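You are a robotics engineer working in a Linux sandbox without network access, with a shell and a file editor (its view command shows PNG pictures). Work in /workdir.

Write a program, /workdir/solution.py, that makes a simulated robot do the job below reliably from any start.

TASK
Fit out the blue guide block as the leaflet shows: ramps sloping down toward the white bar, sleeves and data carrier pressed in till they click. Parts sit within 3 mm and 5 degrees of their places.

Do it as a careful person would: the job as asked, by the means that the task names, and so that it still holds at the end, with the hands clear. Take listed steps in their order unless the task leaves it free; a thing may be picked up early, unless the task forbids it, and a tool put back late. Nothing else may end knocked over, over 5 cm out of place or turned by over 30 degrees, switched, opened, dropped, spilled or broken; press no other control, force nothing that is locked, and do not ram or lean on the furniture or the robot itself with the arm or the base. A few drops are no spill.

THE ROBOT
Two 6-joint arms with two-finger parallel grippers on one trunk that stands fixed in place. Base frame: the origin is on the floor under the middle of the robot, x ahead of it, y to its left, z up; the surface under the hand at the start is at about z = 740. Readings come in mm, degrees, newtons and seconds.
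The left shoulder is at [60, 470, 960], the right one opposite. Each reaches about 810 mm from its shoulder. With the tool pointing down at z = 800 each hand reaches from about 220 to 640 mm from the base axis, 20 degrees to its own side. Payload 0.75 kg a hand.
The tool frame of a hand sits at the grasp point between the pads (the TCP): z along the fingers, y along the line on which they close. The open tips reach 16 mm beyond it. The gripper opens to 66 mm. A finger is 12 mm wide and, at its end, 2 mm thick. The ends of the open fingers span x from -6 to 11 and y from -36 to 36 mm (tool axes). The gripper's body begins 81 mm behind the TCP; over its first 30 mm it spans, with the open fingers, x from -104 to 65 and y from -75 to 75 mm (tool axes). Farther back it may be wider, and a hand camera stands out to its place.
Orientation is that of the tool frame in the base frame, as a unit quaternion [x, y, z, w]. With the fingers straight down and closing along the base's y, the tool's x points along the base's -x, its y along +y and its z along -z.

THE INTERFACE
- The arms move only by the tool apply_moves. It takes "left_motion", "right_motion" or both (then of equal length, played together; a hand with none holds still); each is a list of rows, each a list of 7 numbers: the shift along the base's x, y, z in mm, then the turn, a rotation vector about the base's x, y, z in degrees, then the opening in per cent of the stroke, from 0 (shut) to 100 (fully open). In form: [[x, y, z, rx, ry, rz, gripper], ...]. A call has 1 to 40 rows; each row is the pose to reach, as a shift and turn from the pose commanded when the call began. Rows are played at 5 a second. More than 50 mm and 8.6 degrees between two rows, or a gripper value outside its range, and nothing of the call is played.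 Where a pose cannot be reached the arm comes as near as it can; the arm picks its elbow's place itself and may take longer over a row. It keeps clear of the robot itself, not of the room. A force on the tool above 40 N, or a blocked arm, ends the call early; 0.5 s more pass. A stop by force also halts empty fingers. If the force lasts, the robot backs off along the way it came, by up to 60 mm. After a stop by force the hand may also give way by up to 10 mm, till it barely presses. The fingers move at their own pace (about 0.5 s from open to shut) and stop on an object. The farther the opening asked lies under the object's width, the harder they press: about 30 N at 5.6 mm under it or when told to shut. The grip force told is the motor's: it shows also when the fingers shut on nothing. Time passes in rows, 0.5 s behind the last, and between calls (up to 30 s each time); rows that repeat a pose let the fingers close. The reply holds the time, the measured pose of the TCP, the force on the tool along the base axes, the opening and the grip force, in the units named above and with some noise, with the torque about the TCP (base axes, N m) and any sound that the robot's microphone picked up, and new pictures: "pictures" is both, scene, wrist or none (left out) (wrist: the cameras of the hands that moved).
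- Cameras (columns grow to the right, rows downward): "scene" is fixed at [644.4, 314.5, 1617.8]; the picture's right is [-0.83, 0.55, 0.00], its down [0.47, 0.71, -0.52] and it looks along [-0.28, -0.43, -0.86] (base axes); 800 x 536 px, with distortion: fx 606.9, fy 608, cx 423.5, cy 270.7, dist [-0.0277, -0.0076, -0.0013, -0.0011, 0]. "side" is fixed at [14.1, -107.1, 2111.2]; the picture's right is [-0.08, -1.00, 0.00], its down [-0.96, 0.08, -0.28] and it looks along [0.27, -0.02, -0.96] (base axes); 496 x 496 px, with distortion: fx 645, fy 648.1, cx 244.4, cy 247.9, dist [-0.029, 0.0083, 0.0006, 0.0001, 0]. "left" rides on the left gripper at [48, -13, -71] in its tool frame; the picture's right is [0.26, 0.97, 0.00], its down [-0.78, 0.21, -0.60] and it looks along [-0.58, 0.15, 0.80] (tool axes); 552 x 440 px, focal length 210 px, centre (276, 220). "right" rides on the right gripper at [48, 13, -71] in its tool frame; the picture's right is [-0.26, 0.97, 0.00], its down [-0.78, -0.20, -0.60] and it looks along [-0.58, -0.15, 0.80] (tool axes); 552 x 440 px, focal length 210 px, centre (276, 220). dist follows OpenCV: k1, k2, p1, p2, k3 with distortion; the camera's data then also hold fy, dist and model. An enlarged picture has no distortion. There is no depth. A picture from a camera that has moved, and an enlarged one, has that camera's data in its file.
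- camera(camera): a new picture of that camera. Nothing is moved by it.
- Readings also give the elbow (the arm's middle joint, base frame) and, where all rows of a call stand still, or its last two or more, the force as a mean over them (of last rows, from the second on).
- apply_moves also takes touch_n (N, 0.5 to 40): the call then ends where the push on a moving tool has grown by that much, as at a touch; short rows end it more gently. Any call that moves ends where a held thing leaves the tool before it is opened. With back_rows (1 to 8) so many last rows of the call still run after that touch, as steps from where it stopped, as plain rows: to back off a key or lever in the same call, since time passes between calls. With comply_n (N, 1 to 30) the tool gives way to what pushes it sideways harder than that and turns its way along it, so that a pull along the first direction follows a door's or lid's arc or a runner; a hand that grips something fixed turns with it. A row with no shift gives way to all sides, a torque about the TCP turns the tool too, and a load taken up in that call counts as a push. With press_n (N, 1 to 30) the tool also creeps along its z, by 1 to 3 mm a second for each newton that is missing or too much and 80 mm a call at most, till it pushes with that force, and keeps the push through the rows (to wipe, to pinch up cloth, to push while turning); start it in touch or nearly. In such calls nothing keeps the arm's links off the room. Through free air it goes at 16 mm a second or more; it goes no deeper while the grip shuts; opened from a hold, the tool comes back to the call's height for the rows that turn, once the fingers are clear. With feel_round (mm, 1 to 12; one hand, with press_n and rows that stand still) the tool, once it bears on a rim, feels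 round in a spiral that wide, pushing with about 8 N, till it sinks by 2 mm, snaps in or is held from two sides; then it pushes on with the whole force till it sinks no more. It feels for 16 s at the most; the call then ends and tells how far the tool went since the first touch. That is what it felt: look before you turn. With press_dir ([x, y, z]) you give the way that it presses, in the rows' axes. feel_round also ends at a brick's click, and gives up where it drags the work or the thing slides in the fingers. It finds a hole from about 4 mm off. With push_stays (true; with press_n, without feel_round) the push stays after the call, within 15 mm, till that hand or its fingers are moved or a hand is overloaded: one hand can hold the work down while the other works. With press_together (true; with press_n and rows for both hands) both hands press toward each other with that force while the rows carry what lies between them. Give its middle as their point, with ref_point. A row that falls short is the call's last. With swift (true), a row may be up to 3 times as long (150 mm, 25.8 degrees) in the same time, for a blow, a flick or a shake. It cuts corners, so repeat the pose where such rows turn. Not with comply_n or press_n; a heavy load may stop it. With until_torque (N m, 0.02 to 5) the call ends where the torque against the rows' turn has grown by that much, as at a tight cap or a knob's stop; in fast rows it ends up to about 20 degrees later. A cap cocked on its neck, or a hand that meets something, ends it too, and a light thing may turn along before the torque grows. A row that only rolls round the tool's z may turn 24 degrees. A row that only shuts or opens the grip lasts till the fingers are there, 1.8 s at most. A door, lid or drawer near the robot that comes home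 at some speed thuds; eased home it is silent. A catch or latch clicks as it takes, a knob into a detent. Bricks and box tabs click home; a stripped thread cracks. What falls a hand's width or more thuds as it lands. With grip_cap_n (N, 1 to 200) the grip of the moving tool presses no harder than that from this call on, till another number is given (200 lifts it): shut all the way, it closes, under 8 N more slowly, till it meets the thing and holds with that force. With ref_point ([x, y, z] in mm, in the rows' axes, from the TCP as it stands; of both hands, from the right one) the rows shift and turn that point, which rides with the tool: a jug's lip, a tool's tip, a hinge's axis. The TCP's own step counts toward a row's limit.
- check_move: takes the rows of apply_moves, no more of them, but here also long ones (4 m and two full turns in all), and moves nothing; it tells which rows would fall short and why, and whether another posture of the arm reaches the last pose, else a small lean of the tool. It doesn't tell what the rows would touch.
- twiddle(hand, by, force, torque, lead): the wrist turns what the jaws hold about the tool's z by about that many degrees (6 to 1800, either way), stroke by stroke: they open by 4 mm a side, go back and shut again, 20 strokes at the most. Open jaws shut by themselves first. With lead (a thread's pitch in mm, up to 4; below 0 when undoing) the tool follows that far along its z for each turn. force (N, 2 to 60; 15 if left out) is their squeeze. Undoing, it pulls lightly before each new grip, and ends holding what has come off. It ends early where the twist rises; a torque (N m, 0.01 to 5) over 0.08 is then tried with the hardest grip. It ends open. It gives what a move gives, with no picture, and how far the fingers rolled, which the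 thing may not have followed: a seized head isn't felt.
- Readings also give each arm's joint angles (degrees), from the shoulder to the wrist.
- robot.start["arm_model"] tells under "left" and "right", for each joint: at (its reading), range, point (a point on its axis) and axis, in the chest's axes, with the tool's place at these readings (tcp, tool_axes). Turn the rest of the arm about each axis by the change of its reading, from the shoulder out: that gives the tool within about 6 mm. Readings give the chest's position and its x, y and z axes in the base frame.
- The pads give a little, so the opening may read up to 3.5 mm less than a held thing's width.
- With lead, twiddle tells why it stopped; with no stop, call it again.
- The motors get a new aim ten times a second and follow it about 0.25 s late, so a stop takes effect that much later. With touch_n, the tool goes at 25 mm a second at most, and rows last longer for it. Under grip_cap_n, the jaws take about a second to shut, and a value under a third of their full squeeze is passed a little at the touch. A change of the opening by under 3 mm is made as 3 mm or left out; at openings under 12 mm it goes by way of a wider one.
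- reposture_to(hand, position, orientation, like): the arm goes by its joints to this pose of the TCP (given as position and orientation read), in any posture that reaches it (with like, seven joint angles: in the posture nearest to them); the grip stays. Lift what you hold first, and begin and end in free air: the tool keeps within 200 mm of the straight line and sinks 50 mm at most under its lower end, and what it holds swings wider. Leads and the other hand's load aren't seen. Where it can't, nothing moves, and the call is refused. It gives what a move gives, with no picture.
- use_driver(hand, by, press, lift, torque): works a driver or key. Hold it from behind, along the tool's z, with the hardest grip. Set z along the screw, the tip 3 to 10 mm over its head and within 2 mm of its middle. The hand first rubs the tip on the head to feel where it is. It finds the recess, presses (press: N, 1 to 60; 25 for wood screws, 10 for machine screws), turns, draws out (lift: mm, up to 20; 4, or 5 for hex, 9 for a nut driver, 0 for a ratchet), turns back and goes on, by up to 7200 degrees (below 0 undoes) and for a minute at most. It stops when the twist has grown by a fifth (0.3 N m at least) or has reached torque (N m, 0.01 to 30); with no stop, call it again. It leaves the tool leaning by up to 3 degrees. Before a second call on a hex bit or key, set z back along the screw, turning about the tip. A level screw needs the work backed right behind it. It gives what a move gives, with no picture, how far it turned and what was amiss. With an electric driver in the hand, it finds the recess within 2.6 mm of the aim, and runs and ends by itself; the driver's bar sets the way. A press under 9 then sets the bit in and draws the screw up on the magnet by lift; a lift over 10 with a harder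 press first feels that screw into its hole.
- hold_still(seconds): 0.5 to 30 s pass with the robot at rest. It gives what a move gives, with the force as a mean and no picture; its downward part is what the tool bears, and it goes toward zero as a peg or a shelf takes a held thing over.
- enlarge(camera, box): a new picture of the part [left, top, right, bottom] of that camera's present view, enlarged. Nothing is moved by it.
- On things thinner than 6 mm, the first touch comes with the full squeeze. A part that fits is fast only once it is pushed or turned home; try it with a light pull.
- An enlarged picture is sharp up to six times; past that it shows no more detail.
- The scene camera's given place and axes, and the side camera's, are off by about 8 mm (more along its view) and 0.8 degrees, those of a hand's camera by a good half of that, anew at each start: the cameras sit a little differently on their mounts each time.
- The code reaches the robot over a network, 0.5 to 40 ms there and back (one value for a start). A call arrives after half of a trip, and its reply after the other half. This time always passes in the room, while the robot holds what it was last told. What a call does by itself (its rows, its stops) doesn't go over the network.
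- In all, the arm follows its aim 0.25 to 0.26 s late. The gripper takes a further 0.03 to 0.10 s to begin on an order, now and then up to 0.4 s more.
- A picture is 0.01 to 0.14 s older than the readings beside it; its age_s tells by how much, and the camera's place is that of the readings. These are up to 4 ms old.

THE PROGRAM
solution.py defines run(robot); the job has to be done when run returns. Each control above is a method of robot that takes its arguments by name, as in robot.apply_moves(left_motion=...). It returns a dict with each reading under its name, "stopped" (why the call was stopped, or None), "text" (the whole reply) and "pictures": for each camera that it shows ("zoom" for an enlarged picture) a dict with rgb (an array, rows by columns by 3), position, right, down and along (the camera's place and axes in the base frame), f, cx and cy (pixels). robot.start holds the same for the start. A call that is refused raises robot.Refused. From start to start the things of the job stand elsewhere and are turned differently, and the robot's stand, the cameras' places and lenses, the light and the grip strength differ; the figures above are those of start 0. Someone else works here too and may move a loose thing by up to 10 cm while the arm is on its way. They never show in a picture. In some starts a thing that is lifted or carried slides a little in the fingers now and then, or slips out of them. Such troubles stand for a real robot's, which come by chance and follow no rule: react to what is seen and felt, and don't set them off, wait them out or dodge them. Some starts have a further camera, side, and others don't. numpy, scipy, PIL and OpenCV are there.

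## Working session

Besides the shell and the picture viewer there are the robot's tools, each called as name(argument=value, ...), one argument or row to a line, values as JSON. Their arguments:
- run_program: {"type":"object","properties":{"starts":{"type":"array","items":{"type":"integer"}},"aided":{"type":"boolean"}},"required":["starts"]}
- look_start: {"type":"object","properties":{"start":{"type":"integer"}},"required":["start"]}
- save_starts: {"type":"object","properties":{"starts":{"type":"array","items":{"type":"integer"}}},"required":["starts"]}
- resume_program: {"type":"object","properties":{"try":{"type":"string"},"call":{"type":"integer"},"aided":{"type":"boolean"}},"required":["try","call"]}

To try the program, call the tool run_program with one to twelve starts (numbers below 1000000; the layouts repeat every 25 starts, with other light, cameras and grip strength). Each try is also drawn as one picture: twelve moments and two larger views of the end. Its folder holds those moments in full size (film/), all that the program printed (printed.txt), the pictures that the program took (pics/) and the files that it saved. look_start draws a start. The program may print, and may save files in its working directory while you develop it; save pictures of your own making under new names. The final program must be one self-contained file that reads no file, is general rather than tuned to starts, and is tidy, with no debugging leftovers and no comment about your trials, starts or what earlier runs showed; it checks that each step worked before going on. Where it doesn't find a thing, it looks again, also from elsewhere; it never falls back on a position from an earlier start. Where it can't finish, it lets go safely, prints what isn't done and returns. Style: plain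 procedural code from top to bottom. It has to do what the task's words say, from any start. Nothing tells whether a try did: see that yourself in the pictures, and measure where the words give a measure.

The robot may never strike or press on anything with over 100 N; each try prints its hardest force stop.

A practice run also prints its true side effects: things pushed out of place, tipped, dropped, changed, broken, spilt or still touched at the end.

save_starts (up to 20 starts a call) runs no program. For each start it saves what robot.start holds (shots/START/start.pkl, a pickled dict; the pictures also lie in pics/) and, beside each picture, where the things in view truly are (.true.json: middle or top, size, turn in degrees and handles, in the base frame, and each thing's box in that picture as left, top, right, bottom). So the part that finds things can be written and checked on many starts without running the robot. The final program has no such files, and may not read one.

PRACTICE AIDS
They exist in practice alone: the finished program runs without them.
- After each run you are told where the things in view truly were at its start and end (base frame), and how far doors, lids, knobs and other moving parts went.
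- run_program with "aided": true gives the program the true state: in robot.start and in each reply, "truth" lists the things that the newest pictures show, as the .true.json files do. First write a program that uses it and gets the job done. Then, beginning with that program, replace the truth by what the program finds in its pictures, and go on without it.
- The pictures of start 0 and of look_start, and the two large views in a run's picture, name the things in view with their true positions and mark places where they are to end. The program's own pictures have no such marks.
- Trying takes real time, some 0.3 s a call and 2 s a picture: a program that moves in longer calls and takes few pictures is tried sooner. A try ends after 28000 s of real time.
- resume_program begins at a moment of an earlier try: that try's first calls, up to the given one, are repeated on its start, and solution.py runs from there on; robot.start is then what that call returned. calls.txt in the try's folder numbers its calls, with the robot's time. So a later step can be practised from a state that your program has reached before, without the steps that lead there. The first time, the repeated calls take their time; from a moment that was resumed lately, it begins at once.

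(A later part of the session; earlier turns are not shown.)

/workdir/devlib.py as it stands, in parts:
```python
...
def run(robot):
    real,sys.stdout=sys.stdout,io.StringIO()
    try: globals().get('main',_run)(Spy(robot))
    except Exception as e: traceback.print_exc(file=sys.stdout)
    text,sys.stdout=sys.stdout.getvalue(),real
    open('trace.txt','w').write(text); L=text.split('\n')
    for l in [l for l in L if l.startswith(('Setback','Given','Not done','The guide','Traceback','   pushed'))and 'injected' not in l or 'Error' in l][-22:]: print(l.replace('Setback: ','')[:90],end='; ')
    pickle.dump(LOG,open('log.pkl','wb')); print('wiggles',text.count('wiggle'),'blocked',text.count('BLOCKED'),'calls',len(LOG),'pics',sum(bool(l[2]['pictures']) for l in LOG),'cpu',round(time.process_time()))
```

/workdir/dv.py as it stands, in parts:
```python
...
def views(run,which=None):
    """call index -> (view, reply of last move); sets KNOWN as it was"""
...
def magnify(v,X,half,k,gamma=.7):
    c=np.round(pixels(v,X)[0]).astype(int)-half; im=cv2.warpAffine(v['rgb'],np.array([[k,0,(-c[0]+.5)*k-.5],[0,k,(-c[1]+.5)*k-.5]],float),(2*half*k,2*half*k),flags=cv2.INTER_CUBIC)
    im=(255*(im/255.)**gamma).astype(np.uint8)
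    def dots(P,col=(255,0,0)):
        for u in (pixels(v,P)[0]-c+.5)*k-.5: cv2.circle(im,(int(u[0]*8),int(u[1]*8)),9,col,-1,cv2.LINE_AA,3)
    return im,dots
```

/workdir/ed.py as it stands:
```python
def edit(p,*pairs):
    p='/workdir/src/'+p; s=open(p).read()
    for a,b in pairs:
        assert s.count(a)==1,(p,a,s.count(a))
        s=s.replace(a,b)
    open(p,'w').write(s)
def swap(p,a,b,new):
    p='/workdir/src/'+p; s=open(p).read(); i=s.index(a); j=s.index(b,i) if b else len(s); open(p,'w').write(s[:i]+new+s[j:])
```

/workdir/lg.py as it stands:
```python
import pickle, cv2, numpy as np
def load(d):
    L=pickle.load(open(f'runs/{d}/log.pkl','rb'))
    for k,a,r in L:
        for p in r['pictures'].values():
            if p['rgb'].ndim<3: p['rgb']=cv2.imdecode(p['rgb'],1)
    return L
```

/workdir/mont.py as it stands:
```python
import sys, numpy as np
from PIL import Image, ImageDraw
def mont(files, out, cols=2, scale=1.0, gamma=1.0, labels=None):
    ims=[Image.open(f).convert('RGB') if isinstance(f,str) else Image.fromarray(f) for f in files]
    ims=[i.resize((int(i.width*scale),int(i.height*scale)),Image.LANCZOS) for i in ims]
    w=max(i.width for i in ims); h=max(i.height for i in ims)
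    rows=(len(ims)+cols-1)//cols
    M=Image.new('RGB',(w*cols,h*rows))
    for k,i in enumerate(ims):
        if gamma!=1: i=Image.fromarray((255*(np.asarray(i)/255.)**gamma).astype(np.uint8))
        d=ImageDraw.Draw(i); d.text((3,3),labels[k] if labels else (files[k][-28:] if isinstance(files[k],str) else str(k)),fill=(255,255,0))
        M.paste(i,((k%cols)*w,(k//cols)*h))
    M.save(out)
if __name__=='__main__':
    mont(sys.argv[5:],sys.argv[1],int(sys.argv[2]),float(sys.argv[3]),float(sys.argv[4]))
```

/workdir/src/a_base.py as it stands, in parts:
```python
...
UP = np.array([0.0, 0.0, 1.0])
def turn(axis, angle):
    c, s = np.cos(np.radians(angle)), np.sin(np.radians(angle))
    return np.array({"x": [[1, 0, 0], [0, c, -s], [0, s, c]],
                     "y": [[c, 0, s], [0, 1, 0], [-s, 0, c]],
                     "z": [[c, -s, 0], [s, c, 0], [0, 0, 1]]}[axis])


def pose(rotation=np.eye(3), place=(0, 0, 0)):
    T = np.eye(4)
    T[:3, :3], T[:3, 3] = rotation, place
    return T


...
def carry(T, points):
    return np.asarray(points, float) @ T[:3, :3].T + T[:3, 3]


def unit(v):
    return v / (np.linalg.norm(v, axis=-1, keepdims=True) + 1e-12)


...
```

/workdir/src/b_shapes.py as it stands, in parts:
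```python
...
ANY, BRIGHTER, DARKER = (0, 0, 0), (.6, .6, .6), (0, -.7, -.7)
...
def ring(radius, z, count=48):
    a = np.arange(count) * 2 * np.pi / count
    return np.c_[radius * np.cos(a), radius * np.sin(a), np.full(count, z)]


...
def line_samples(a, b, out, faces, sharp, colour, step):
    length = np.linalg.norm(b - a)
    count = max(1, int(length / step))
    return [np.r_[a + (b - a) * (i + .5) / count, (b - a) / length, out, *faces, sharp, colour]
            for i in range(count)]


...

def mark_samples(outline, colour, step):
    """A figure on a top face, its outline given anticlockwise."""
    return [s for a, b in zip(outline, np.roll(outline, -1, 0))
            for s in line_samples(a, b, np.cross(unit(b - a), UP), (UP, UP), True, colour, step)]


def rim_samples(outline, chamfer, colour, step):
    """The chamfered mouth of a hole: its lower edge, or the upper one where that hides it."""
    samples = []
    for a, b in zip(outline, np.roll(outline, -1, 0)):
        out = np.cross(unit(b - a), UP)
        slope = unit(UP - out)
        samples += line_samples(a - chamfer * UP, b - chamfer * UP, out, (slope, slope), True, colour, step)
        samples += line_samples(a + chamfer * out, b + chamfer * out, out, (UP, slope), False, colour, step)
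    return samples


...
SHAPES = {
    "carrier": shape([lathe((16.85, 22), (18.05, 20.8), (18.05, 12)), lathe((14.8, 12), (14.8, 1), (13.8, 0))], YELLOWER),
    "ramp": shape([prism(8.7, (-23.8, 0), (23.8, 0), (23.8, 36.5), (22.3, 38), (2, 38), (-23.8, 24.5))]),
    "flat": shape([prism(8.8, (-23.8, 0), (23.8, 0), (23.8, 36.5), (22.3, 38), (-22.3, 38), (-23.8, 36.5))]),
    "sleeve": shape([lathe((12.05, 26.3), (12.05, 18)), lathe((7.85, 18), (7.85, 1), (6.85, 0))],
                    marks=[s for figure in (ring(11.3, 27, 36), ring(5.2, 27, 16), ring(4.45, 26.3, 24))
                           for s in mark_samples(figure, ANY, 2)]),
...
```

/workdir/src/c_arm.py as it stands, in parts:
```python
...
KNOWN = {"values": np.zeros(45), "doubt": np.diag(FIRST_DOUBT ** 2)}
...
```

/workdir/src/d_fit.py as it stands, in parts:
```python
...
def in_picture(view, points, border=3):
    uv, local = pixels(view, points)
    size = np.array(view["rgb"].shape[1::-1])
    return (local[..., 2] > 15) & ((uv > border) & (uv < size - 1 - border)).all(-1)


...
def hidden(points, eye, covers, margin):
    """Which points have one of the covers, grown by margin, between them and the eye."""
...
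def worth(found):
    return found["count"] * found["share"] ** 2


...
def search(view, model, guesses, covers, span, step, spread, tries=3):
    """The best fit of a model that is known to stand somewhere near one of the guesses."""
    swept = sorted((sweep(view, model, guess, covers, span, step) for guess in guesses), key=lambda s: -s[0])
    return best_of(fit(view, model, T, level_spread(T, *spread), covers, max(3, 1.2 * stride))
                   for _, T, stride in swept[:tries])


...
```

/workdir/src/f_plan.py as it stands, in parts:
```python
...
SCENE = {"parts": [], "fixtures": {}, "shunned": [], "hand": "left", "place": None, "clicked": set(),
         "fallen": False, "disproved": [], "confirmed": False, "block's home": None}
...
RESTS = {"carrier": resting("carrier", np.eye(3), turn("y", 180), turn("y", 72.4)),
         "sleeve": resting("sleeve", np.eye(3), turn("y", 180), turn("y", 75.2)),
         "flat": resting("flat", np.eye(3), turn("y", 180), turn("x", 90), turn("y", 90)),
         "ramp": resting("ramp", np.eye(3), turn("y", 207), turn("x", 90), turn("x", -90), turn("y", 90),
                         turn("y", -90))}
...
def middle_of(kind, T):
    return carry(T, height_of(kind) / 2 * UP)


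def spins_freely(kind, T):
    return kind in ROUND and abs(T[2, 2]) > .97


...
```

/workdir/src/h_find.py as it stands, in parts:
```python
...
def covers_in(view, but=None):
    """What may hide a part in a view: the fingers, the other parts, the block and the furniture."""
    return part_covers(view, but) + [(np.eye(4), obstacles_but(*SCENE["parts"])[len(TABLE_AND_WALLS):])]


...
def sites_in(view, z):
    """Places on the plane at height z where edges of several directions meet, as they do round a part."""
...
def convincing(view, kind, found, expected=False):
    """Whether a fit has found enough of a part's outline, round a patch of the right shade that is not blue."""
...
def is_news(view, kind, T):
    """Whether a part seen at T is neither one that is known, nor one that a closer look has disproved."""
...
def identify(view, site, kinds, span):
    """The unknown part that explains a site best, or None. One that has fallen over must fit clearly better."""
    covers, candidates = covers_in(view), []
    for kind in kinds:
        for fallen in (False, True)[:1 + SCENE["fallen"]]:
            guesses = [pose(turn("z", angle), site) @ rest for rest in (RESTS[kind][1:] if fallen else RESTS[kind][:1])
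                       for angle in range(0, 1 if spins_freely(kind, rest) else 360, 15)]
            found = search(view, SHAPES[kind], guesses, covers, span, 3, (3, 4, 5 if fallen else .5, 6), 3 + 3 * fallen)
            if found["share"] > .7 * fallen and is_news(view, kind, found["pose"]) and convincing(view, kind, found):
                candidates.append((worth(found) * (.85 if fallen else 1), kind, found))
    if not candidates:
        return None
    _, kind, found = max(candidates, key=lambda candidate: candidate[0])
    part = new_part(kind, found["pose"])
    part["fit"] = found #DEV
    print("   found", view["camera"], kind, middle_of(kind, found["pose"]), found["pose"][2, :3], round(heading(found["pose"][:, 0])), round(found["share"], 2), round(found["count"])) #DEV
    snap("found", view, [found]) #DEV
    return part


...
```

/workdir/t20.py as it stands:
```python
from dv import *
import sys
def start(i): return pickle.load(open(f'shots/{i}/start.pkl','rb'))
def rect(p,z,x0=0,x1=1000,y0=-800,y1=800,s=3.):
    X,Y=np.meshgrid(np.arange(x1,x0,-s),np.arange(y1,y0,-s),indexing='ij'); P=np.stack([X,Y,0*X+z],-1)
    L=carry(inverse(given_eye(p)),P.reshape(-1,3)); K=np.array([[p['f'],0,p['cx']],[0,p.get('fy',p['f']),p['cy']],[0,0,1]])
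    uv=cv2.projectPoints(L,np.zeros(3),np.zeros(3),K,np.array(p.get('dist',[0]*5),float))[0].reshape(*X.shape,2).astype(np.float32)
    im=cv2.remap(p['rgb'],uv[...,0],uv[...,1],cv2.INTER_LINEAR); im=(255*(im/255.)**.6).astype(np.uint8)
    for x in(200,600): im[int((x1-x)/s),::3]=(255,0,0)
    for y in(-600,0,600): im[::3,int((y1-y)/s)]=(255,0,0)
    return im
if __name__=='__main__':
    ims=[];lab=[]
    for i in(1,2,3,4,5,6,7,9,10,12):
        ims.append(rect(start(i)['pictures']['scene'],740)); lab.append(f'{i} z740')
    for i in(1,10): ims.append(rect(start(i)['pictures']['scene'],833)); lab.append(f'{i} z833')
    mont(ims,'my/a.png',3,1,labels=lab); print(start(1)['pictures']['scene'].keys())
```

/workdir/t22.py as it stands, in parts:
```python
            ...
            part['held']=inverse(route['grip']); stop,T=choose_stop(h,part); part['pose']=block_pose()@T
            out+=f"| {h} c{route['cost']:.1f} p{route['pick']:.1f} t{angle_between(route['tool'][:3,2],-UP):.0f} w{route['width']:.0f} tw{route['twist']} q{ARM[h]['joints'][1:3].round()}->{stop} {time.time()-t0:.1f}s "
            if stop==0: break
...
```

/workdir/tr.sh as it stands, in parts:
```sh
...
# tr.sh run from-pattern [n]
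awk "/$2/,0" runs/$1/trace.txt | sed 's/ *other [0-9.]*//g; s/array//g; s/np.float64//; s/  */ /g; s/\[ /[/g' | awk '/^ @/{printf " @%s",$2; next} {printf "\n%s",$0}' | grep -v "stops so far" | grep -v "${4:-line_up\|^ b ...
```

```bash
cd /workdir; export OMP_NUM_THREADS=1; sed -i "s/route\['twist'\]/route['skews']/" t22.py; python t22.py 0 1 2 3 4 5 6 7 8 9 10 11 12 2>&1 | cut -c1-170
```

```text
start 0  legs 10
start 1 
   ramp    [626. 171.] | left c4.9 p4.2 t24 w17 tw(-7, -8) q[64. 42.]->0 0.6s  legs 11
start 2  legs 13
start 3 
   sleeve  [ 559. -127.] | right c14.1 p10.2 t8 w24 tw(0, -8) q[65. 38.]->7 0.5s | left c0.9 p0.2 t8 w24 tw(0, 0) q[54. 43.]->0 0.5s  legs 13
start 4  legs 11
start 5  legs 11
start 6 
   flat    [658. 101.] | left c11.5 p5.7 t45 w47 tw(0, 0) q[66. 47.]->68 0.7s | right c0.1 p0.0 t0 w17 tw(0, 0) q[48. 52.]->0 0.8s  legs 13
start 7  legs 12
start 8 
   ramp    [598. 115.] | left c6.6 p6.2 t22 w17 tw(-7, 16) q[61. 46.]->0 0.5s  legs 11
start 9 
   carrier [615. -85.] NONE
   sleeve  [ 734. -280.] | right c6.2 p3.6 t38 w24 tw(0, 0) q[64. 48.]->0 0.5s  legs 11
start 10 
   flat    [642.  87.] | left c9.9 p8.7 t34 w17 tw(-7, 16) q[66. 40.]->0 0.8s  legs 11
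start 11 
   flat    [547.  35.] | left c14.4 p10.2 t18 w17 tw(-15, -16) q[65. 38.]->4 0.9s | right c0.2 p0.1 t8 w17 tw(0, 0) q[46. 56.]->0 1.0s  legs 11
start 12 
   flat    [535.  19.] | left c11.4 p8.3 t18 w17 tw(-7, -16) q[65. 37.]->3 0.9s | right c0.1 p0.0 t0 w17 tw(0, 0) q[49. 50.]->0 1.0s  legs 11
```

run_program(
  starts=[7,8,10,26],
)

```text
start 7: the program ran to its end; ended at 1159 s after 817 calls; force stops 0; side effects: none; picture: runs/018_start7/film.png
truly, at the start (base frame, mm): guide block middle [441.0, -56.0, 782.0], turned -91.0 degrees; ramp shoe middle [359.0, 263.0, 759.0], turned -116.0 degrees; ramp shoe middle [525.0, 238.0, 759.0], turned -82.0 degrees; flat shoe middle [542.0, 325.0, 759.0], turned -41.0 degrees; flat shoe middle [356.0, 326.0, 759.0], turned -18.0 degrees; bolt sleeve middle [639.0, -365.0, 753.0], turned 178.0 degrees; bolt sleeve middle [641.0, -304.0, 753.0], turned -136.0 degrees; bolt sleeve middle [276.0, -188.0, 753.0], turned -112.0 degrees; bolt sleeve middle [622.0, -224.0, 753.0], turned -166.0 degrees; data carrier middle [289.0, -362.0, 751.0], turned -166.0 degrees
truly, at the end (base frame, mm): guide block middle [440.0, -56.0, 782.0], turned -91.0 degrees; ramp shoe middle [473.0, 21.0, 824.0], turned -90.0 degrees; ramp shoe middle [409.0, 22.0, 824.0], turned -91.0 degrees; flat shoe middle [408.0, -134.0, 824.0], turned -91.0 degrees; flat shoe middle [471.0, -135.0, 824.0], turned -91.0 degrees; bolt sleeve middle [374.0, 105.0, 821.0], turned -150.0 degrees; bolt sleeve middle [510.0, 103.0, 821.0], turned -17.0 degrees; bolt sleeve middle [507.0, -217.0, 821.0], turned 13.0 degrees; bolt sleeve middle [371.0, -215.0, 821.0], turned 139.0 degrees; data carrier middle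 [440.0, -56.0, 824.0], turned -152.0 degrees
DROP carrier [444. -85. 883.] 52; DROP ramp [353. 270. 796.] 111; DROP ramp [418.  87. 862.] 177; DROP flat [387. -37. 861.] 250; DROP flat [350. 329. 877.] 305; DROP sleeve [ 274. -195.  836.] 415; DROP sleeve [ 625. -219.  883.] 536; the sleeve is not where it was; DROP sleeve [ 409. -163.  892.] 706; The guide block is fitted out.; wiggles 4 blocked 0 calls 818 pics 332 cpu 219

start 8: the program ran to its end; ended at 1035 s after 679 calls; force stops 0; side effects: none; picture: runs/018_start8/film.png
truly, at the start (base frame, mm): guide block middle [409.0, -100.0, 782.0], turned -74.0 degrees; ramp shoe middle [598.0, 115.0, 759.0], turned 49.0 degrees; ramp shoe middle [492.0, 156.0, 759.0], turned -75.0 degrees; flat shoe middle [294.0, 310.0, 759.0], turned -179.0 degrees; flat shoe middle [376.0, 247.0, 759.0], turned -139.0 degrees; bolt sleeve middle [594.0, 50.0, 753.0], turned 164.0 degrees; bolt sleeve middle [404.0, -509.0, 753.0], turned -109.0 degrees; bolt sleeve middle [412.0, -357.0, 753.0], turned -101.0 degrees; bolt sleeve middle [576.0, -303.0, 753.0], turned -90.0 degrees; data carrier middle [622.0, -419.0, 751.0], turned -127.0 degrees
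truly, at the end (base frame, mm): guide block middle [388.0, -106.0, 782.0], turned -79.0 degrees; ramp shoe middle [405.0, -24.0, 824.0], turned -80.0 degrees; ramp shoe middle [342.0, -35.0, 824.0], turned -79.0 degrees; flat shoe middle [371.0, -188.0, 824.0], turned 101.0 degrees; flat shoe middle [434.0, -176.0, 824.0], turned 101.0 degrees; bolt sleeve middle [484.0, -251.0, 821.0], turned -94.0 degrees; bolt sleeve middle [350.0, -276.0, 821.0], turned 85.0 degrees; bolt sleeve middle [291.0, 39.0, 821.0], turned -62.0 degrees; bolt sleeve middle [425.0, 64.0, 821.0], turned -90.0 degrees; data carrier middle [388.0, -106.0, 824.0], turned -95.0 degrees; blue hose plug middle [285.0, 655.0, 747.0], turned 90.0 degrees; green hose plug middle [330.0, 655.0, 747.0], turned 90.0 degrees
DROP ramp [486. 160. 739.] 86; DROP ramp [595. 116. 739.] 115; DROP flat [364.  97. 881.] 148; DROP flat [282. 165. 907.] 216; DROP sleeve [ 391. -505.  797.] 280; the sleeve is not where it was; DROP sleeve [588.  52. 884.] 445; DROP sleeve [580.  60. 787.] 556; the left arm was stopped: stopped in row 5 (left hand): the held thing left the tool; the ;    pushed [ -0.64 -22.5   -5.25] [-5.39 -0.85 -0.03]; The guide block is fitted out.; wiggles 4 blocked 0 calls 680 pics 226 cpu 159

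start 10: the program ran to its end; ended at 809 s after 535 calls; force stops 0; side effects: none; picture: runs/018_start10/film.png
truly, at the start (base frame, mm): guide block middle [410.0, -73.0, 782.0], turned 113.0 degrees; ramp shoe middle [500.0, 265.0, 759.0], turned 70.0 degrees; ramp shoe middle [427.0, 208.0, 759.0], turned -78.0 degrees; flat shoe middle [642.0, 87.0, 759.0], turned -165.0 degrees; flat shoe middle [347.0, 228.0, 759.0], turned 159.0 degrees; bolt sleeve middle [287.0, -447.0, 753.0], turned 151.0 degrees; bolt sleeve middle [284.0, -322.0, 753.0], turned 39.0 degrees; bolt sleeve middle [448.0, -370.0, 761.0], turned 70.0 degrees; bolt sleeve middle [336.0, -355.0, 753.0], turned 28.0 degrees; data carrier middle [547.0, -421.0, 751.0], turned 166.0 degrees
truly, at the end (base frame, mm): guide block middle [410.0, -73.0, 782.0], turned 113.0 degrees; ramp shoe middle [470.0, -133.0, 824.0], turned 113.0 degrees; ramp shoe middle [411.0, -157.0, 824.0], turned 113.0 degrees; flat shoe middle [350.0, -14.0, 824.0], turned 113.0 degrees; flat shoe middle [409.0, 11.0, 824.0], turned -67.0 degrees; bolt sleeve middle [285.0, 48.0, 821.0], turned 173.0 degrees; bolt sleeve middle [409.0, -247.0, 821.0], turned 53.0 degrees; bolt sleeve middle [535.0, -194.0, 821.0], turned 94.0 degrees; bolt sleeve middle [411.0, 101.0, 821.0], turned 57.0 degrees; data carrier middle [410.0, -73.0, 824.0], turned -153.0 degrees; green hose plug middle [280.0, 655.0, 747.0], turned 90.0 degrees; red hose plug middle [325.0, 655.0, 747.0], turned 90.0 degrees; blue hose plug middle [235.0, 655.0, 747.0], turned 90.0 degrees; yellow hose plug middle [370.0, 655.0, 747.0], turned 90.0 degrees
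DROP ramp [472. 202. 880.] 86; DROP ramp [ 406. -135.  862.] 168; DROP flat [422.  33. 881.] 230; DROP flat [647.  86. 884.] 284; the sleeve is not where it was; DROP sleeve [430.  80. 874.] 448; The guide block is fitted out.; wiggles 2 blocked 0 calls 536 pics 160 cpu 116

start 26: the program ran to its end; ended at 1811 s after 1312 calls; force stops 0; side effects: none; picture: runs/018_start26/film.png
truly, at the start (base frame, mm): guide block middle [369.0, -116.0, 782.0], turned -86.0 degrees; ramp shoe middle [626.0, 171.0, 759.0], turned 44.0 degrees; ramp shoe middle [449.0, 175.0, 759.0], turned -83.0 degrees; flat shoe middle [457.0, 306.0, 759.0], turned -73.0 degrees; flat shoe middle [382.0, 134.0, 759.0], turned 30.0 degrees; bolt sleeve middle [438.0, -446.0, 761.0], turned 64.0 degrees; bolt sleeve middle [335.0, -380.0, 753.0], turned -176.0 degrees; bolt sleeve middle [604.0, -515.0, 753.0], turned -11.0 degrees; bolt sleeve middle [527.0, -300.0, 753.0], turned -144.0 degrees; data carrier middle [543.0, -528.0, 751.0], turned -3.0 degrees; leaflet middle [708.0, -109.0, 873.0], turned -104.0 degrees
truly, at the end (base frame, mm): guide block middle [369.0, -116.0, 782.0], turned -86.0 degrees; ramp shoe middle [332.0, -40.0, 824.0], turned -86.0 degrees; ramp shoe middle [396.0, -36.0, 824.0], turned -86.0 degrees; flat shoe middle [342.0, -195.0, 824.0], turned -86.0 degrees; flat shoe middle [406.0, -191.0, 824.0], turned 94.0 degrees; bolt sleeve middle [291.0, 40.0, 821.0], turned 81.0 degrees; bolt sleeve middle [447.0, -271.0, 821.0], turned 39.0 degrees; bolt sleeve middle [312.0, -280.0, 821.0], turned 137.0 degrees; bolt sleeve middle [427.0, 48.0, 821.0], turned -163.0 degrees; data carrier middle [369.0, -116.0, 824.0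], turned 38.0 degrees; green hose plug middle [280.0, 605.0, 747.0], turned 90.0 degrees; red hose plug middle [325.0, 605.0, 747.0], turned 90.0 degrees; blue hose plug middle [235.0, 605.0, 747.0], turned 90.0 degrees; yellow hose plug middle [370.0, 605.0, 747.0], turned 90.0 degrees
the carrier is not where it was; DROP ramp [440. 179. 881.] 97; no hand gets at the ramp; DROP ramp [383.   4. 834.] 170; DROP flat [321.  11. 841.] 248; DROP flat [371. 138. 869.] 300; DROP sleeve [ 421. -448.  760.] 361; DROP sleeve [ 590. -514.  881.] 415; the right arm was stopped: stopped in row 6 (right hand): the held thing left the tool; th; DROP sleeve [ 329. -493.  847.] 512; The guide block is fitted out.; wiggles 1 blocked 0 calls 1313 pics 681 cpu 454
```

```bash
cd /workdir; for s in 26 7; do echo "== $s"; grep "Setback\|room\|slid\|pushed\|BLOCKED\|STEP\|found \|@.*found\|   take" runs/018_start$s/trace.txt | grep -v injected | awk '/STEP/,0' | sed 's/np.float64//g; s/  */ /g; s/\[ /[/g; s/Setback: //; s/tilt.*//; s/\.[0-9]*\([] ]\)/\1/g' | cut -c1-70 | tr '\n' ';' | sed 's/STEP/\nSTEP/g'; echo; done; grep -h overturned runs/018_start*/trace.txt | awk '{printf "%s ",$2}'
```

```text
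== 26

STEP carrier (0, 0) 42; take right 0 0 [535 -532 739] ;the carrier is not where it was; found right carrier [545 -444 750] [0 0 1] 2 0 55; @ 50 found; take right 0 0 [545 -444 739] ;
STEP ramp (-78, -32) 84; take left 0 0 [443 170 736] ;DROP ramp [440 179 881] 97; found left ramp [417 191 745] [-0 1 -0] -85 0 81; @ 104 found; take left 4 3 [621 166 736] ;
STEP ramp (-78, 32) 133; take left inf inf [436 193 746] ;no hand gets at the ramp; found left ramp [419 195 747] [-0 1 0] -85 0 73; @ 135 found; take left 17 2 [438 196 747 ] ; take left 10 4 [388 -2 833] ;DROP ramp [383 4 834] 170; take right 0 0 [416 -91 825] ;
STEP flat (78, -32) 214; take left 3 0 [451 302 735] ; take right 0 0 [323 12 825 ] ;DROP flat [321 11 841] 248; found right flat [323 12 846] [-0 -0 1 ] -85 0 110; @ 262 found; take right 0 0 [323 12 827] ;
STEP flat (78, 32) 289; take left 3 0 [375 129 735] ;DROP flat [371 138 869] 300; found left flat [371 138 757 ] [0 0 1] 33 0 77; @ 307 found; take left 3 0 [371 138 738 ] ; take right 0 0 [324 12 824] ;
STEP sleeve (-160, -68) 351; take right 0 0 [429 -456 740] ;DROP sleeve [421 -448 760] 361; found right sleeve [420 -448 760] [0 -0 1] 0 0 102; @ 369 found; take right 0 0 [420 -448 747] ;
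STEP sleeve (-160, 68) 403; take right 1 0 [597 -517 740] ;DROP sleeve [590 -514 881] 415; found scene sleeve [421 -558 748] [-0 -0 0] -54 0 85; @ 443 found; take right 1 0 [520 -302 739 ] ;
STEP sleeve (160, -68) 484; take right 0 0 [328 -382 740] ;the right arm was stopped: stopped in row 6 (right hand): the held thi; found right sleeve [384 -558 751 ] [-0 -0 0] 108 0 152; @ 500 found; take right 5 2 [388 -570 747] ;DROP sleeve [329 -493 847] 512; take right 5 2 [411 -550 745] ;
STEP sleeve (160, 68) 1220; found right sleeve [279 -390 752] [-0 -0 -1 ] -180 0 91; @ 1223 found; take right 18 4 [278 -390 765] ; take right 18 5 [337 -251 850] ; take right 4 2 [402 -259 831] ;
== 7

STEP carrier (0, 0) 41; take right 0 0 [291 -362 739] ;DROP carrier [444 -85 883] 52; found right carrier [444 -87 837] [0 0 1] 1 0 52; @ 66 found; take right 0 0 [444 -87 826] ;
STEP ramp (-78, -32) 100; take left 0 0 [357 263 737] ;DROP ramp [353 270 796] 111; found left ramp [295 284 747 ] [-0 1 -0] -123 0 90; @ 120 found; take left 0 0 [524 237 737 ] ;
STEP ramp (-78, 32) 145; take left 19 3 [311 273 747] ; take left 11 4 [412 59 834] ;DROP ramp [418 87 862] 177; found left ramp [430 109 834] [-0 -1 -0 ] -29 0 62; @ 191 found; take left 8 4 [420 92 834] ;
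STEP flat (78, -32) 216; take left 3 0 [541 326 737] ; take right 0 0 [389 -31 825] ;DROP flat [387 -37 861] 250; found right flat [373 -61 835] [-0 1 0] -31 0 111; @ 262 found; take right 8 2 [382 -45 834] ;
STEP flat (78, 32) 293; take left 3 0 [353 325 737] ;DROP flat [350 329 877] 305; found left flat [314 352 749] [0 1 0] 127 0 101; @ 313 found; take left 9 4 [298 340 749 ] ; take right 0 0 [388 -31 825] ;
STEP sleeve (-160, -68) 363; take right 2 0 [642 -362 740 ] ;
STEP sleeve (-160, 68) 404; take right 3 0 [277 -188 739] ;DROP sleeve [274 -195 836] 415; found side sleeve [367 14 833] [-0 0 0] 2 0 125; @ 464 found; take right 4 0 [644 -298 742] ; take left 0 0 [389 -30 824] ;
STEP sleeve (160, -68) 523; take right 1 0 [624 -222 738] ;DROP sleeve [625 -219 883] 536; found side sleeve [612 -227 750] [-0 0 0] -139 0 150; @ 566 found; take right 6 1 [623 -221 747] ;
STEP sleeve (160, 68) 601; take right 7 2 [354 14 830 ] ;the sleeve is not where it was; found right sleeve [265 -207 749] [-0 0 0] -123 0 71; @ 694 found; take right 8 1 [274 -197 746] ;DROP sleeve [409 -163 892] 706; found left sleeve [409 -173 835] [-0 0 0] -94 0 81; @ 768 found; take right 4 1 [411 -160 832] ;
0.9 0.92 0.92 1.0 0.84 0.91 0.9 1.0 0.89 0.8 0.85 0.89 0.89 0.96 0.94 0.88 0.88 0.8 0.95 0.89 0.93 0.88 0.9 0.8 0.81 0.82 0.9 0.85 0.88 0.9 0.93 1.0 0.92 0.86 0.86 0.88 0.88 0.84 0.81 0.83 0.91 0.88 0.87 0.89 0.83 0.88 1.01 0.95 0.92 0.93 1.0 0.81 0.83 
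```

```bash
cd /workdir; export OMP_NUM_THREADS=1; cat > t57.py <<'E'
from dv import *
def probe(run,rng,X,most=14):
    L,V=views(run,rng); ims=[]; X=np.array(X,float)
    for i,v in V.items():
        KNOWN.update(v['known']); SCENE.update(v['scene'])
        if not in_picture(v,X,15) or hidden(X[None],v['eye'][:3,3],covers_in(v),0)[0]: continue
        if L[i][0]=='camera':
            S=sites_in(v,740); print('\n',i,v['camera'],'sites',len(S),'nearest',np.linalg.norm(S[:,:2]-X[:2],axis=1).min().round() if len(S) else None,end=' '); continue
        if not in_picture(v,X,70): continue
        site=np.r_[X[:2],740]; kind='sleeve'
        G=[pose(turn("z",a),site)@r for r in RESTS[kind][1:] for a in range(0,1 if spins_freely(kind,r) else 360,15)]
        f=search(v,SHAPES[kind],G,covers_in(v),30,3,(3,4,5,6),6); c=convincing(v,kind,f)
        print('|',i,f['pose'][2,2].round(1),round(np.linalg.norm(middle_of(kind,f['pose'])-X)),round(f['share'],2),round(f['count']),c*1,end=' ')
        if len(ims)<most and (not ims or last!=(i//4)):
            im,dots=magnify(v,X,50,3); ims.append(im); last=i//4
            if 'dbg' in f: dots(carry(f['pose'],f['dbg'][2]))
    ims+=[ims[0]*0]*(most-len(ims)); cv2.imwrite('my/a.png',np.vstack([np.hstack(ims[:most//2]),np.hstack(ims[most//2:])])[...,::-1])
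if __name__=='__main__': probe('018_start26',range(512,860),(279,-390,752),10)
E
python t57.py
```

```text
 519 right sites 10 nearest 18.0 | 520 -1.0 1 0.71 92 1 
 547 scene sites 12 nearest 127.0 | 548 0.3 6 0.46 27 0 
 554 side sites 12 nearest 18.0 | 556 0.4 6 0.39 68 0 
 601 right sites 4 nearest 16.0 | 602 0.1 6 0.4 54 0 
 619 right sites 13 nearest 23.0 | 620 0.4 5 0.55 39 0 
 660 left sites 4 nearest 199.0 | 663 0.2 26 0.75 16 0 
 667 right sites 19 nearest 11.0 | 668 0.1 3 0.34 58 0 
 703 scene sites 11 nearest 125.0 | 704 0.3 5 0.46 25 0 
 709 side sites 13 nearest 7.0 | 711 0.1 6 0.45 61 0 
 754 right sites 6 nearest 4.0 | 755 0.3 3 0.39 43 0 
 773 right sites 12 nearest 21.0 | 774 0.2 9 0.45 35 0 
 812 left sites 3 nearest 484.0 | 815 0.3 17 0.66 28 0 
 818 right sites 22 nearest 13.0 | 819 0.1 5 0.37 59 0 
 855 right sites 12 nearest 15.0 
```

View /workdir/my/a.png

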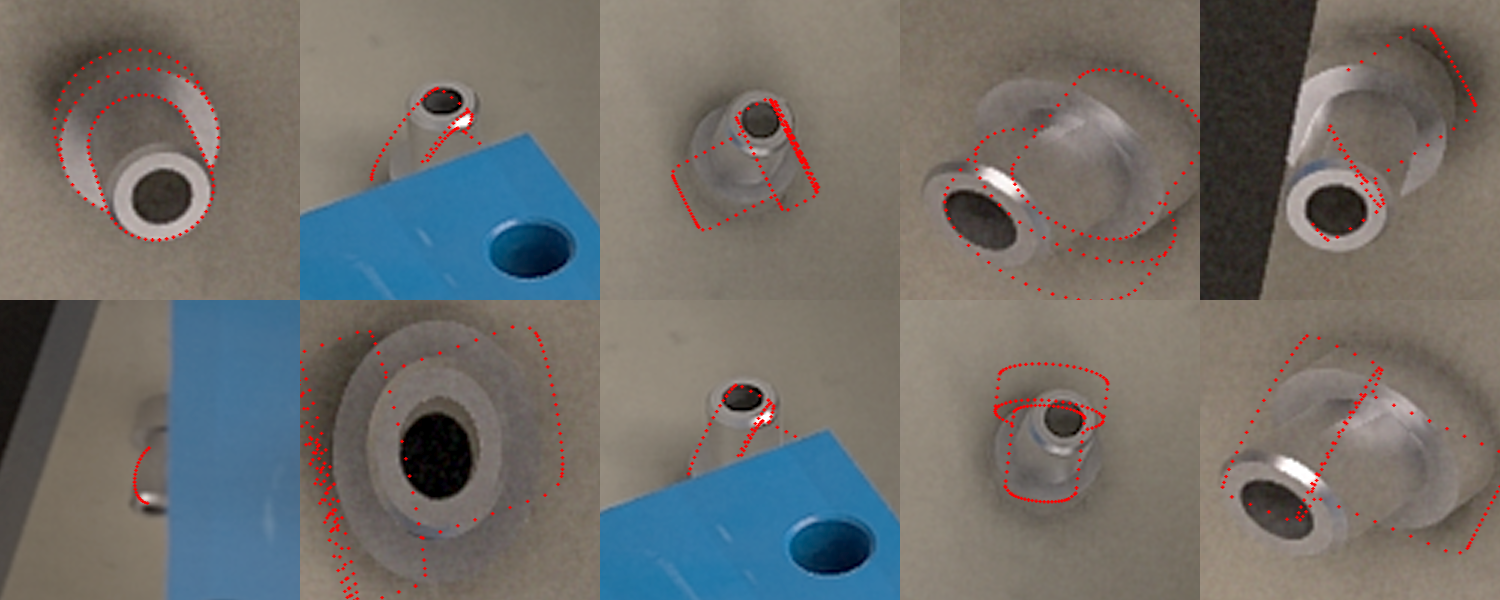

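```bash
cd /workdir; export OMP_NUM_THREADS=1; python - <<'E'
from ed import *
swap('b_shapes.py','def mark_samples','def rim_samples','''def mark_samples(outline, colour, step, face=UP):
    """A figure on a top or bottom face, its outline given anticlockwise."""
    return [s for a, b in zip(outline, np.roll(outline, -1, 0))
            for s in line_samples(a, b, np.cross(unit(b - a), UP), (face, face), True, colour, step)]


def circles(face, *rings):
    return [s for radius, z, count in rings for s in mark_samples(ring(radius, z, count), ANY, 2, face)]


''')
swap('b_shapes.py','''                    marks=[s for figure''','}','''                    marks=circles(UP, (11.3, 27, 36), (5.2, 27, 16), (4.45, 26.3, 24))
                    + circles(-UP, (6.85, 0, 28), (4.45, 0, 28))),
''')
swap('h_find.py','        for fallen in (False','    if not candidates','''        for fallen, rest in enumerate(RESTS[kind][:None if SCENE["fallen"] else 1]):
            guesses = [pose(turn("z", angle), site) @ rest for angle in range(0, 1 if spins_freely(kind, rest) else 360, 15)]
            found = search(view, SHAPES[kind], guesses, covers, span, 3, (3, 4, 4 if fallen else .5, 6))
            if (found["share"] > .68 or not fallen) and is_news(view, kind, found["pose"]) and convincing(view, kind, found):
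                candidates.append((worth(found) * (.85 if fallen else 1), kind, found))
''')
s=open('t57.py').read()
s=s.replace("for r in RESTS[kind][1:] for","for r in RESTS[kind][rest:rest+1] for").replace("(3,4,5,6),6)","(3,4,4,6))").replace("most=14)","most=14,rest=1,kind='sleeve')").replace("; kind='sleeve'\n","\n")
open('t57.py','w').write(s)
E
python t57.py
```

```text
 519 right sites 10 nearest 18.0 | 520 -1.0 1 0.78 142 1 
 547 scene sites 12 nearest 127.0 | 548 -1.0 4 0.58 58 0 
 554 side sites 12 nearest 18.0 | 556 -1.0 3 0.42 74 0 
 601 right sites 4 nearest 16.0 | 602 -1.0 5 0.39 70 0 
 619 right sites 13 nearest 23.0 | 620 -1.0 1 0.84 103 1 
 660 left sites 4 nearest 199.0 | 663 -1.0 9 0.54 32 0 
 667 right sites 19 nearest 11.0 | 668 -1.0 6 0.38 64 0 
 703 scene sites 11 nearest 125.0 | 704 -1.0 4 0.55 56 0 
 709 side sites 13 nearest 7.0 | 711 -1.0 4 0.46 85 0 
 754 right sites 6 nearest 4.0 | 755 -1.0 2 0.47 82 0 
 773 right sites 12 nearest 21.0 | 774 -1.0 3 0.36 34 0 
 812 left sites 3 nearest 484.0 | 815 -1.0 3 0.77 61 0 
 818 right sites 22 nearest 13.0 | 819 -1.0 5 0.38 58 0 
 855 right sites 12 nearest 15.0 
```

View /workdir/my/a.png

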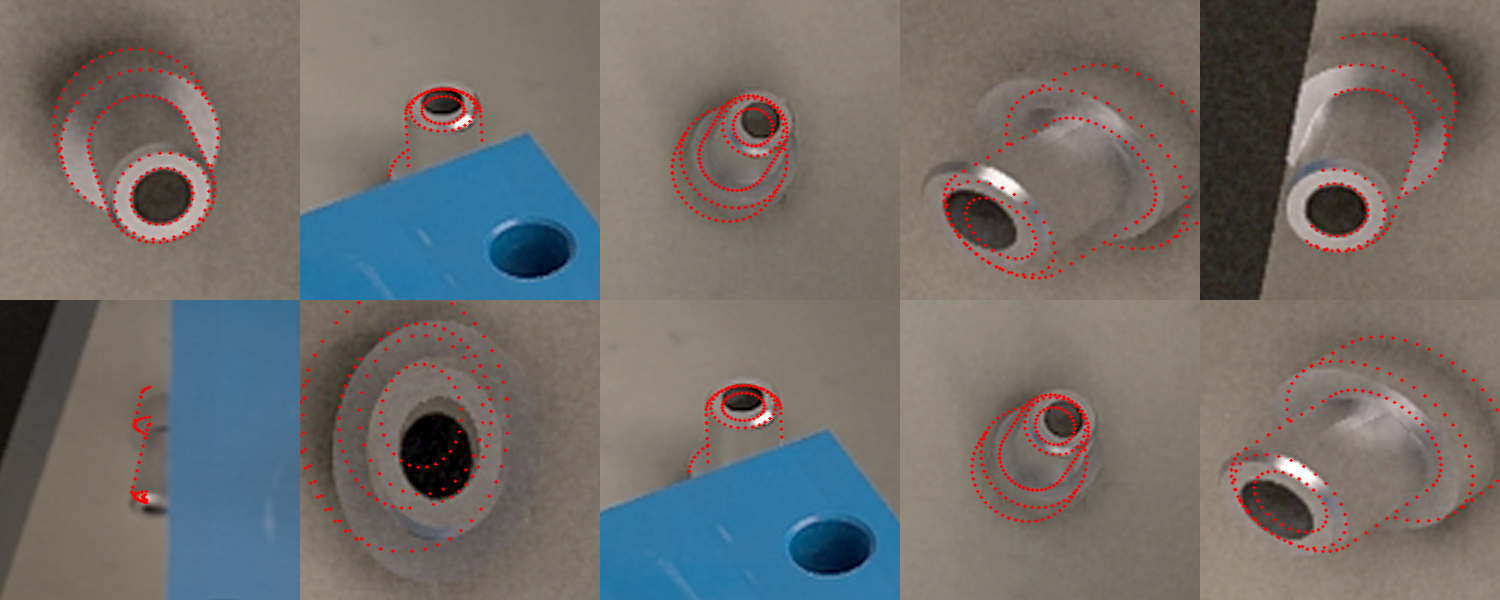

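```bash
cd /workdir && ls && wc -l src/* && cat mk.sh && cat src/a_base.py src/b_shapes.py
```

```text
devlib.py
dv.py
ed.py
ev.py
exlib.py
exp1.py
exp2.py
exp2b.py
exp3.py
exp4.py
kin.py
lg.py
mk.sh
mont.py
my
old
pics
runs
shots
solution.py
src
start0
t1.py
t10.py
t11.py
t12.py
t13.py
t14.py
t15.py
t16.py
t17.py
t18.py
t19.py
t2.py
t20.py
t21.py
t22.py
t23.py
t24.py
t25.py
t26.py
t27.py
t28.py
t29.py
t3.py
t30.py
t31.py
t32.py
t33.py
t34.py
t35.py
t36.py
t37.py
t38.py
t39.py
t4.py
t40.py
t41.py
t42.py
t43.py
t44.py
t45.py
t46.py
t47.py
t48.py
t49.py
t5.py
t50.py
t51.py
t52.py
t53.py
t54.py
t55.py
t56.py
t57.py
t6.py
t7.py
t8.py
t9.py
tr.sh
vis0.py
x_drop.py
   84 src/a_base.py
  103 src/b_shapes.py
   94 src/c_arm.py
  198 src/d_fit.py
   86 src/e_sight.py
  209 src/f_plan.py
  223 src/g_move.py
  222 src/h_find.py
  342 src/j_job.py
  118 src/k_main.py
 1679 total
#!/bin/bash
cat /workdir/src/[a-y]_*.py /workdir/devlib.py "$@" > /workdir/solution.py && python -c "import ast;ast.parse(open('/workdir/solution.py').read())"
import itertools

import cv2
import numpy as np
from scipy.spatial import ConvexHull
from scipy.spatial.transform import Rotation

# ---------------------------------------------------------------- poses (mm, degrees)

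UP = np.array([0.0, 0.0, 1.0])


def turn(axis, angle):
    c, s = np.cos(np.radians(angle)), np.sin(np.radians(angle))
    return np.array({"x": [[1, 0, 0], [0, c, -s], [0, s, c]],
                     "y": [[c, 0, s], [0, 1, 0], [-s, 0, c]],
                     "z": [[c, -s, 0], [s, c, 0], [0, 0, 1]]}[axis])


def pose(rotation=np.eye(3), place=(0, 0, 0)):
    T = np.eye(4)
    T[:3, :3], T[:3, 3] = rotation, place
    return T


def shift(x, y, z):
    return pose(place=(x, y, z))


def raised(T, height):
    return shift(0, 0, height) @ T


def inverse(T):
    return pose(T[:3, :3].T, -T[:3, :3].T @ T[:3, 3])


def carry(T, points):
    return np.asarray(points, float) @ T[:3, :3].T + T[:3, 3]


def unit(v):
    return v / (np.linalg.norm(v, axis=-1, keepdims=True) + 1e-12)


def rotation_vector(R):
    return Rotation.from_matrix(R).as_rotvec(degrees=True)


def nudge(step):
    """The pose of a six-vector: a shift, then a rotation vector."""
    return pose(Rotation.from_rotvec(step[3:], degrees=True).as_matrix(), step[:3])


def gap(A, B):
    """The six-vector that leads from pose A to pose B, in A's axes."""
    D = inverse(A) @ B
    return np.r_[D[:3, 3], rotation_vector(D[:3, :3])]


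def slopes(function, values, which=range(6)):
    """How a function's results change with some of its values."""
    here = function(values)
    return np.array([function(values + .01 * (np.arange(len(values)) == i)) - here for i in which]).T / .01


def spread_about(T, frame, sigmas):
    """The covariance of a pose, in its own axes, when it rides on a frame that is unsure by these six amounts."""
    rates = slopes(lambda step: gap(T, frame @ nudge(step) @ inverse(frame) @ T), np.zeros(6))
    return rates @ np.diag(np.square(sigmas)) @ rates.T


def level_spread(T, sideways, upward, tilt, spin):
    return spread_about(T, shift(*T[:3, 3]), [sideways, sideways, upward, tilt, tilt, spin])


def heading(v):
    return np.degrees(np.arctan2(v[1], v[0]))


def angle_between(a, b):
    return np.degrees(np.arccos(np.clip(unit(a) @ unit(b), -1, 1)))


# ---------------------------------------------------------------- shapes
# A shape has convex "hulls" (planes, for hiding and for clearance) and edge samples (for fitting).
# A sample is: point, tangent, outward direction, the normals of its two faces, sharp or not, and
# the colour by which its inside exceeds its outside (zero: any change).

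TABLE_Z, BLOCK_Z = 740.0, 825.0
ANY, BRIGHTER, DARKER = (0, 0, 0), (.6, .6, .6), (0, -.7, -.7)
BLUER, WHITER, YELLOWER = (-.7, 0, .7), (1, 0, 0), (.5, .3, -.8)


def box(x0, x1, y0, y1, z0, z1):
    return np.array([[x, y, z] for x in (x0, x1) for y in (y0, y1) for z in (z0, z1)], float)


def ring(radius, z, count=48):
    a = np.arange(count) * 2 * np.pi / count
    return np.c_[radius * np.cos(a), radius * np.sin(a), np.full(count, z)]


def lathe(*profile):
    return np.vstack([ring(radius, z) for radius, z in profile])


def prism(half_width, *profile):
    return np.array([[x, y, z] for x, z in profile for y in (-half_width, half_width)], float)


def hull_planes(corners):
    return np.unique(ConvexHull(corners).equations.round(6), axis=0)


def line_samples(a, b, out, faces, sharp, colour, step):
    length = np.linalg.norm(b - a)
    count = max(1, int(length / step))
    return [np.r_[a + (b - a) * (i + .5) / count, (b - a) / length, out, *faces, sharp, colour]
            for i in range(count)]


def hull_samples(corners, colour, step):
    """Outlines and creases of a convex piece. The two creases of a narrow chamfer count as outline only."""
    hull, samples = ConvexHull(corners), []
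    for i, neighbours in enumerate(hull.neighbors):
        for k, j in enumerate(neighbours):
            n, m = hull.equations[i, :3], hull.equations[j, :3]
            if i < j and n @ m < .9999:
                a, b = corners[np.delete(hull.simplices[i], k)]
                samples += line_samples(a, b, unit(n + m), (n, m), n @ m < .5, colour, step)
    return samples


def mark_samples(outline, colour, step, face=UP):
    """A figure on a top or bottom face, its outline given anticlockwise."""
    return [s for a, b in zip(outline, np.roll(outline, -1, 0))
            for s in line_samples(a, b, np.cross(unit(b - a), UP), (face, face), True, colour, step)]


def circles(face, *rings):
    return [s for radius, z, count in rings for s in mark_samples(ring(radius, z, count), ANY, 2, face)]


def rim_samples(outline, chamfer, colour, step):
    """The chamfered mouth of a hole: its lower edge, or the upper one where that hides it."""
    samples = []
    for a, b in zip(outline, np.roll(outline, -1, 0)):
        out = np.cross(unit(b - a), UP)
        slope = unit(UP - out)
        samples += line_samples(a - chamfer * UP, b - chamfer * UP, out, (slope, slope), True, colour, step)
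        samples += line_samples(a + chamfer * out, b + chamfer * out, out, (UP, slope), False, colour, step)
    return samples


def shape(pieces, colour=ANY, marks=(), step=2.0):
    samples = [s for piece in pieces for s in hull_samples(piece, colour, step)] + list(marks)
    return {"corners": np.vstack(pieces), "hulls": [hull_planes(piece) for piece in pieces],
            "edges": np.array(samples)}


def rectangle(x, y, half_x, half_y):
    return np.array([[-1, -1, 0], [1, -1, 0], [1, 1, 0], [-1, 1, 0]]) * [half_x, half_y, 0] + [x, y, 0]


# The block's frame: origin in the middle of its top, the white bar toward -x.
CORNER_HOLES = [(x, y) for x in (-160, 160) for y in (-68, 68)]
POCKETS = [(x, y) for x in (-78, 78) for y in (-32, 32)]
BLOCK = shape([box(-190, 190, -83, 83, -20, 0)], BLUER, step=4, marks=(
    mark_samples(rectangle(-176, 0, 7.1, 50.2), WHITER, 3)
    + mark_samples(np.array([[-125.2, -66.3, 0], [-104.4, -73.5, 0], [-104.4, -59, 0]]), WHITER, 3)
    + rim_samples(ring(15.0, 0, 36), .8, DARKER, 3)
    + [s for x, y in POCKETS for s in rim_samples(rectangle(x, y, 24, 9), .8, DARKER, 2.5)]
    + [s for x, y in CORNER_HOLES for s in rim_samples(ring(8.0, 0, 24) + [x, y, 0], .8, DARKER, 3)]))
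BLOCK["edges"][BLOCK["edges"][:, 2] < -1, 16:] = ANY

LEAFLET = shape([prism(210, (-97, 0), (-95, 0), (44, 265), (42, 265))], BRIGHTER, step=10)

# A part's frame: origin in the middle of its foot, z up; a ramp slopes down toward -x.
SHAPES = {
    "carrier": shape([lathe((16.85, 22), (18.05, 20.8), (18.05, 12)), lathe((14.8, 12), (14.8, 1), (13.8, 0))], YELLOWER),
    "ramp": shape([prism(8.7, (-23.8, 0), (23.8, 0), (23.8, 36.5), (22.3, 38), (2, 38), (-23.8, 24.5))]),
    "flat": shape([prism(8.8, (-23.8, 0), (23.8, 0), (23.8, 36.5), (22.3, 38), (-22.3, 38), (-23.8, 36.5))]),
    "sleeve": shape([lathe((12.05, 26.3), (12.05, 18)), lathe((7.85, 18), (7.85, 1), (6.85, 0))],
                    marks=circles(UP, (11.3, 27, 36), (5.2, 27, 16), (4.45, 26.3, 24))
                    + circles(-UP, (6.85, 0, 28), (4.45, 0, 28))),
}
```

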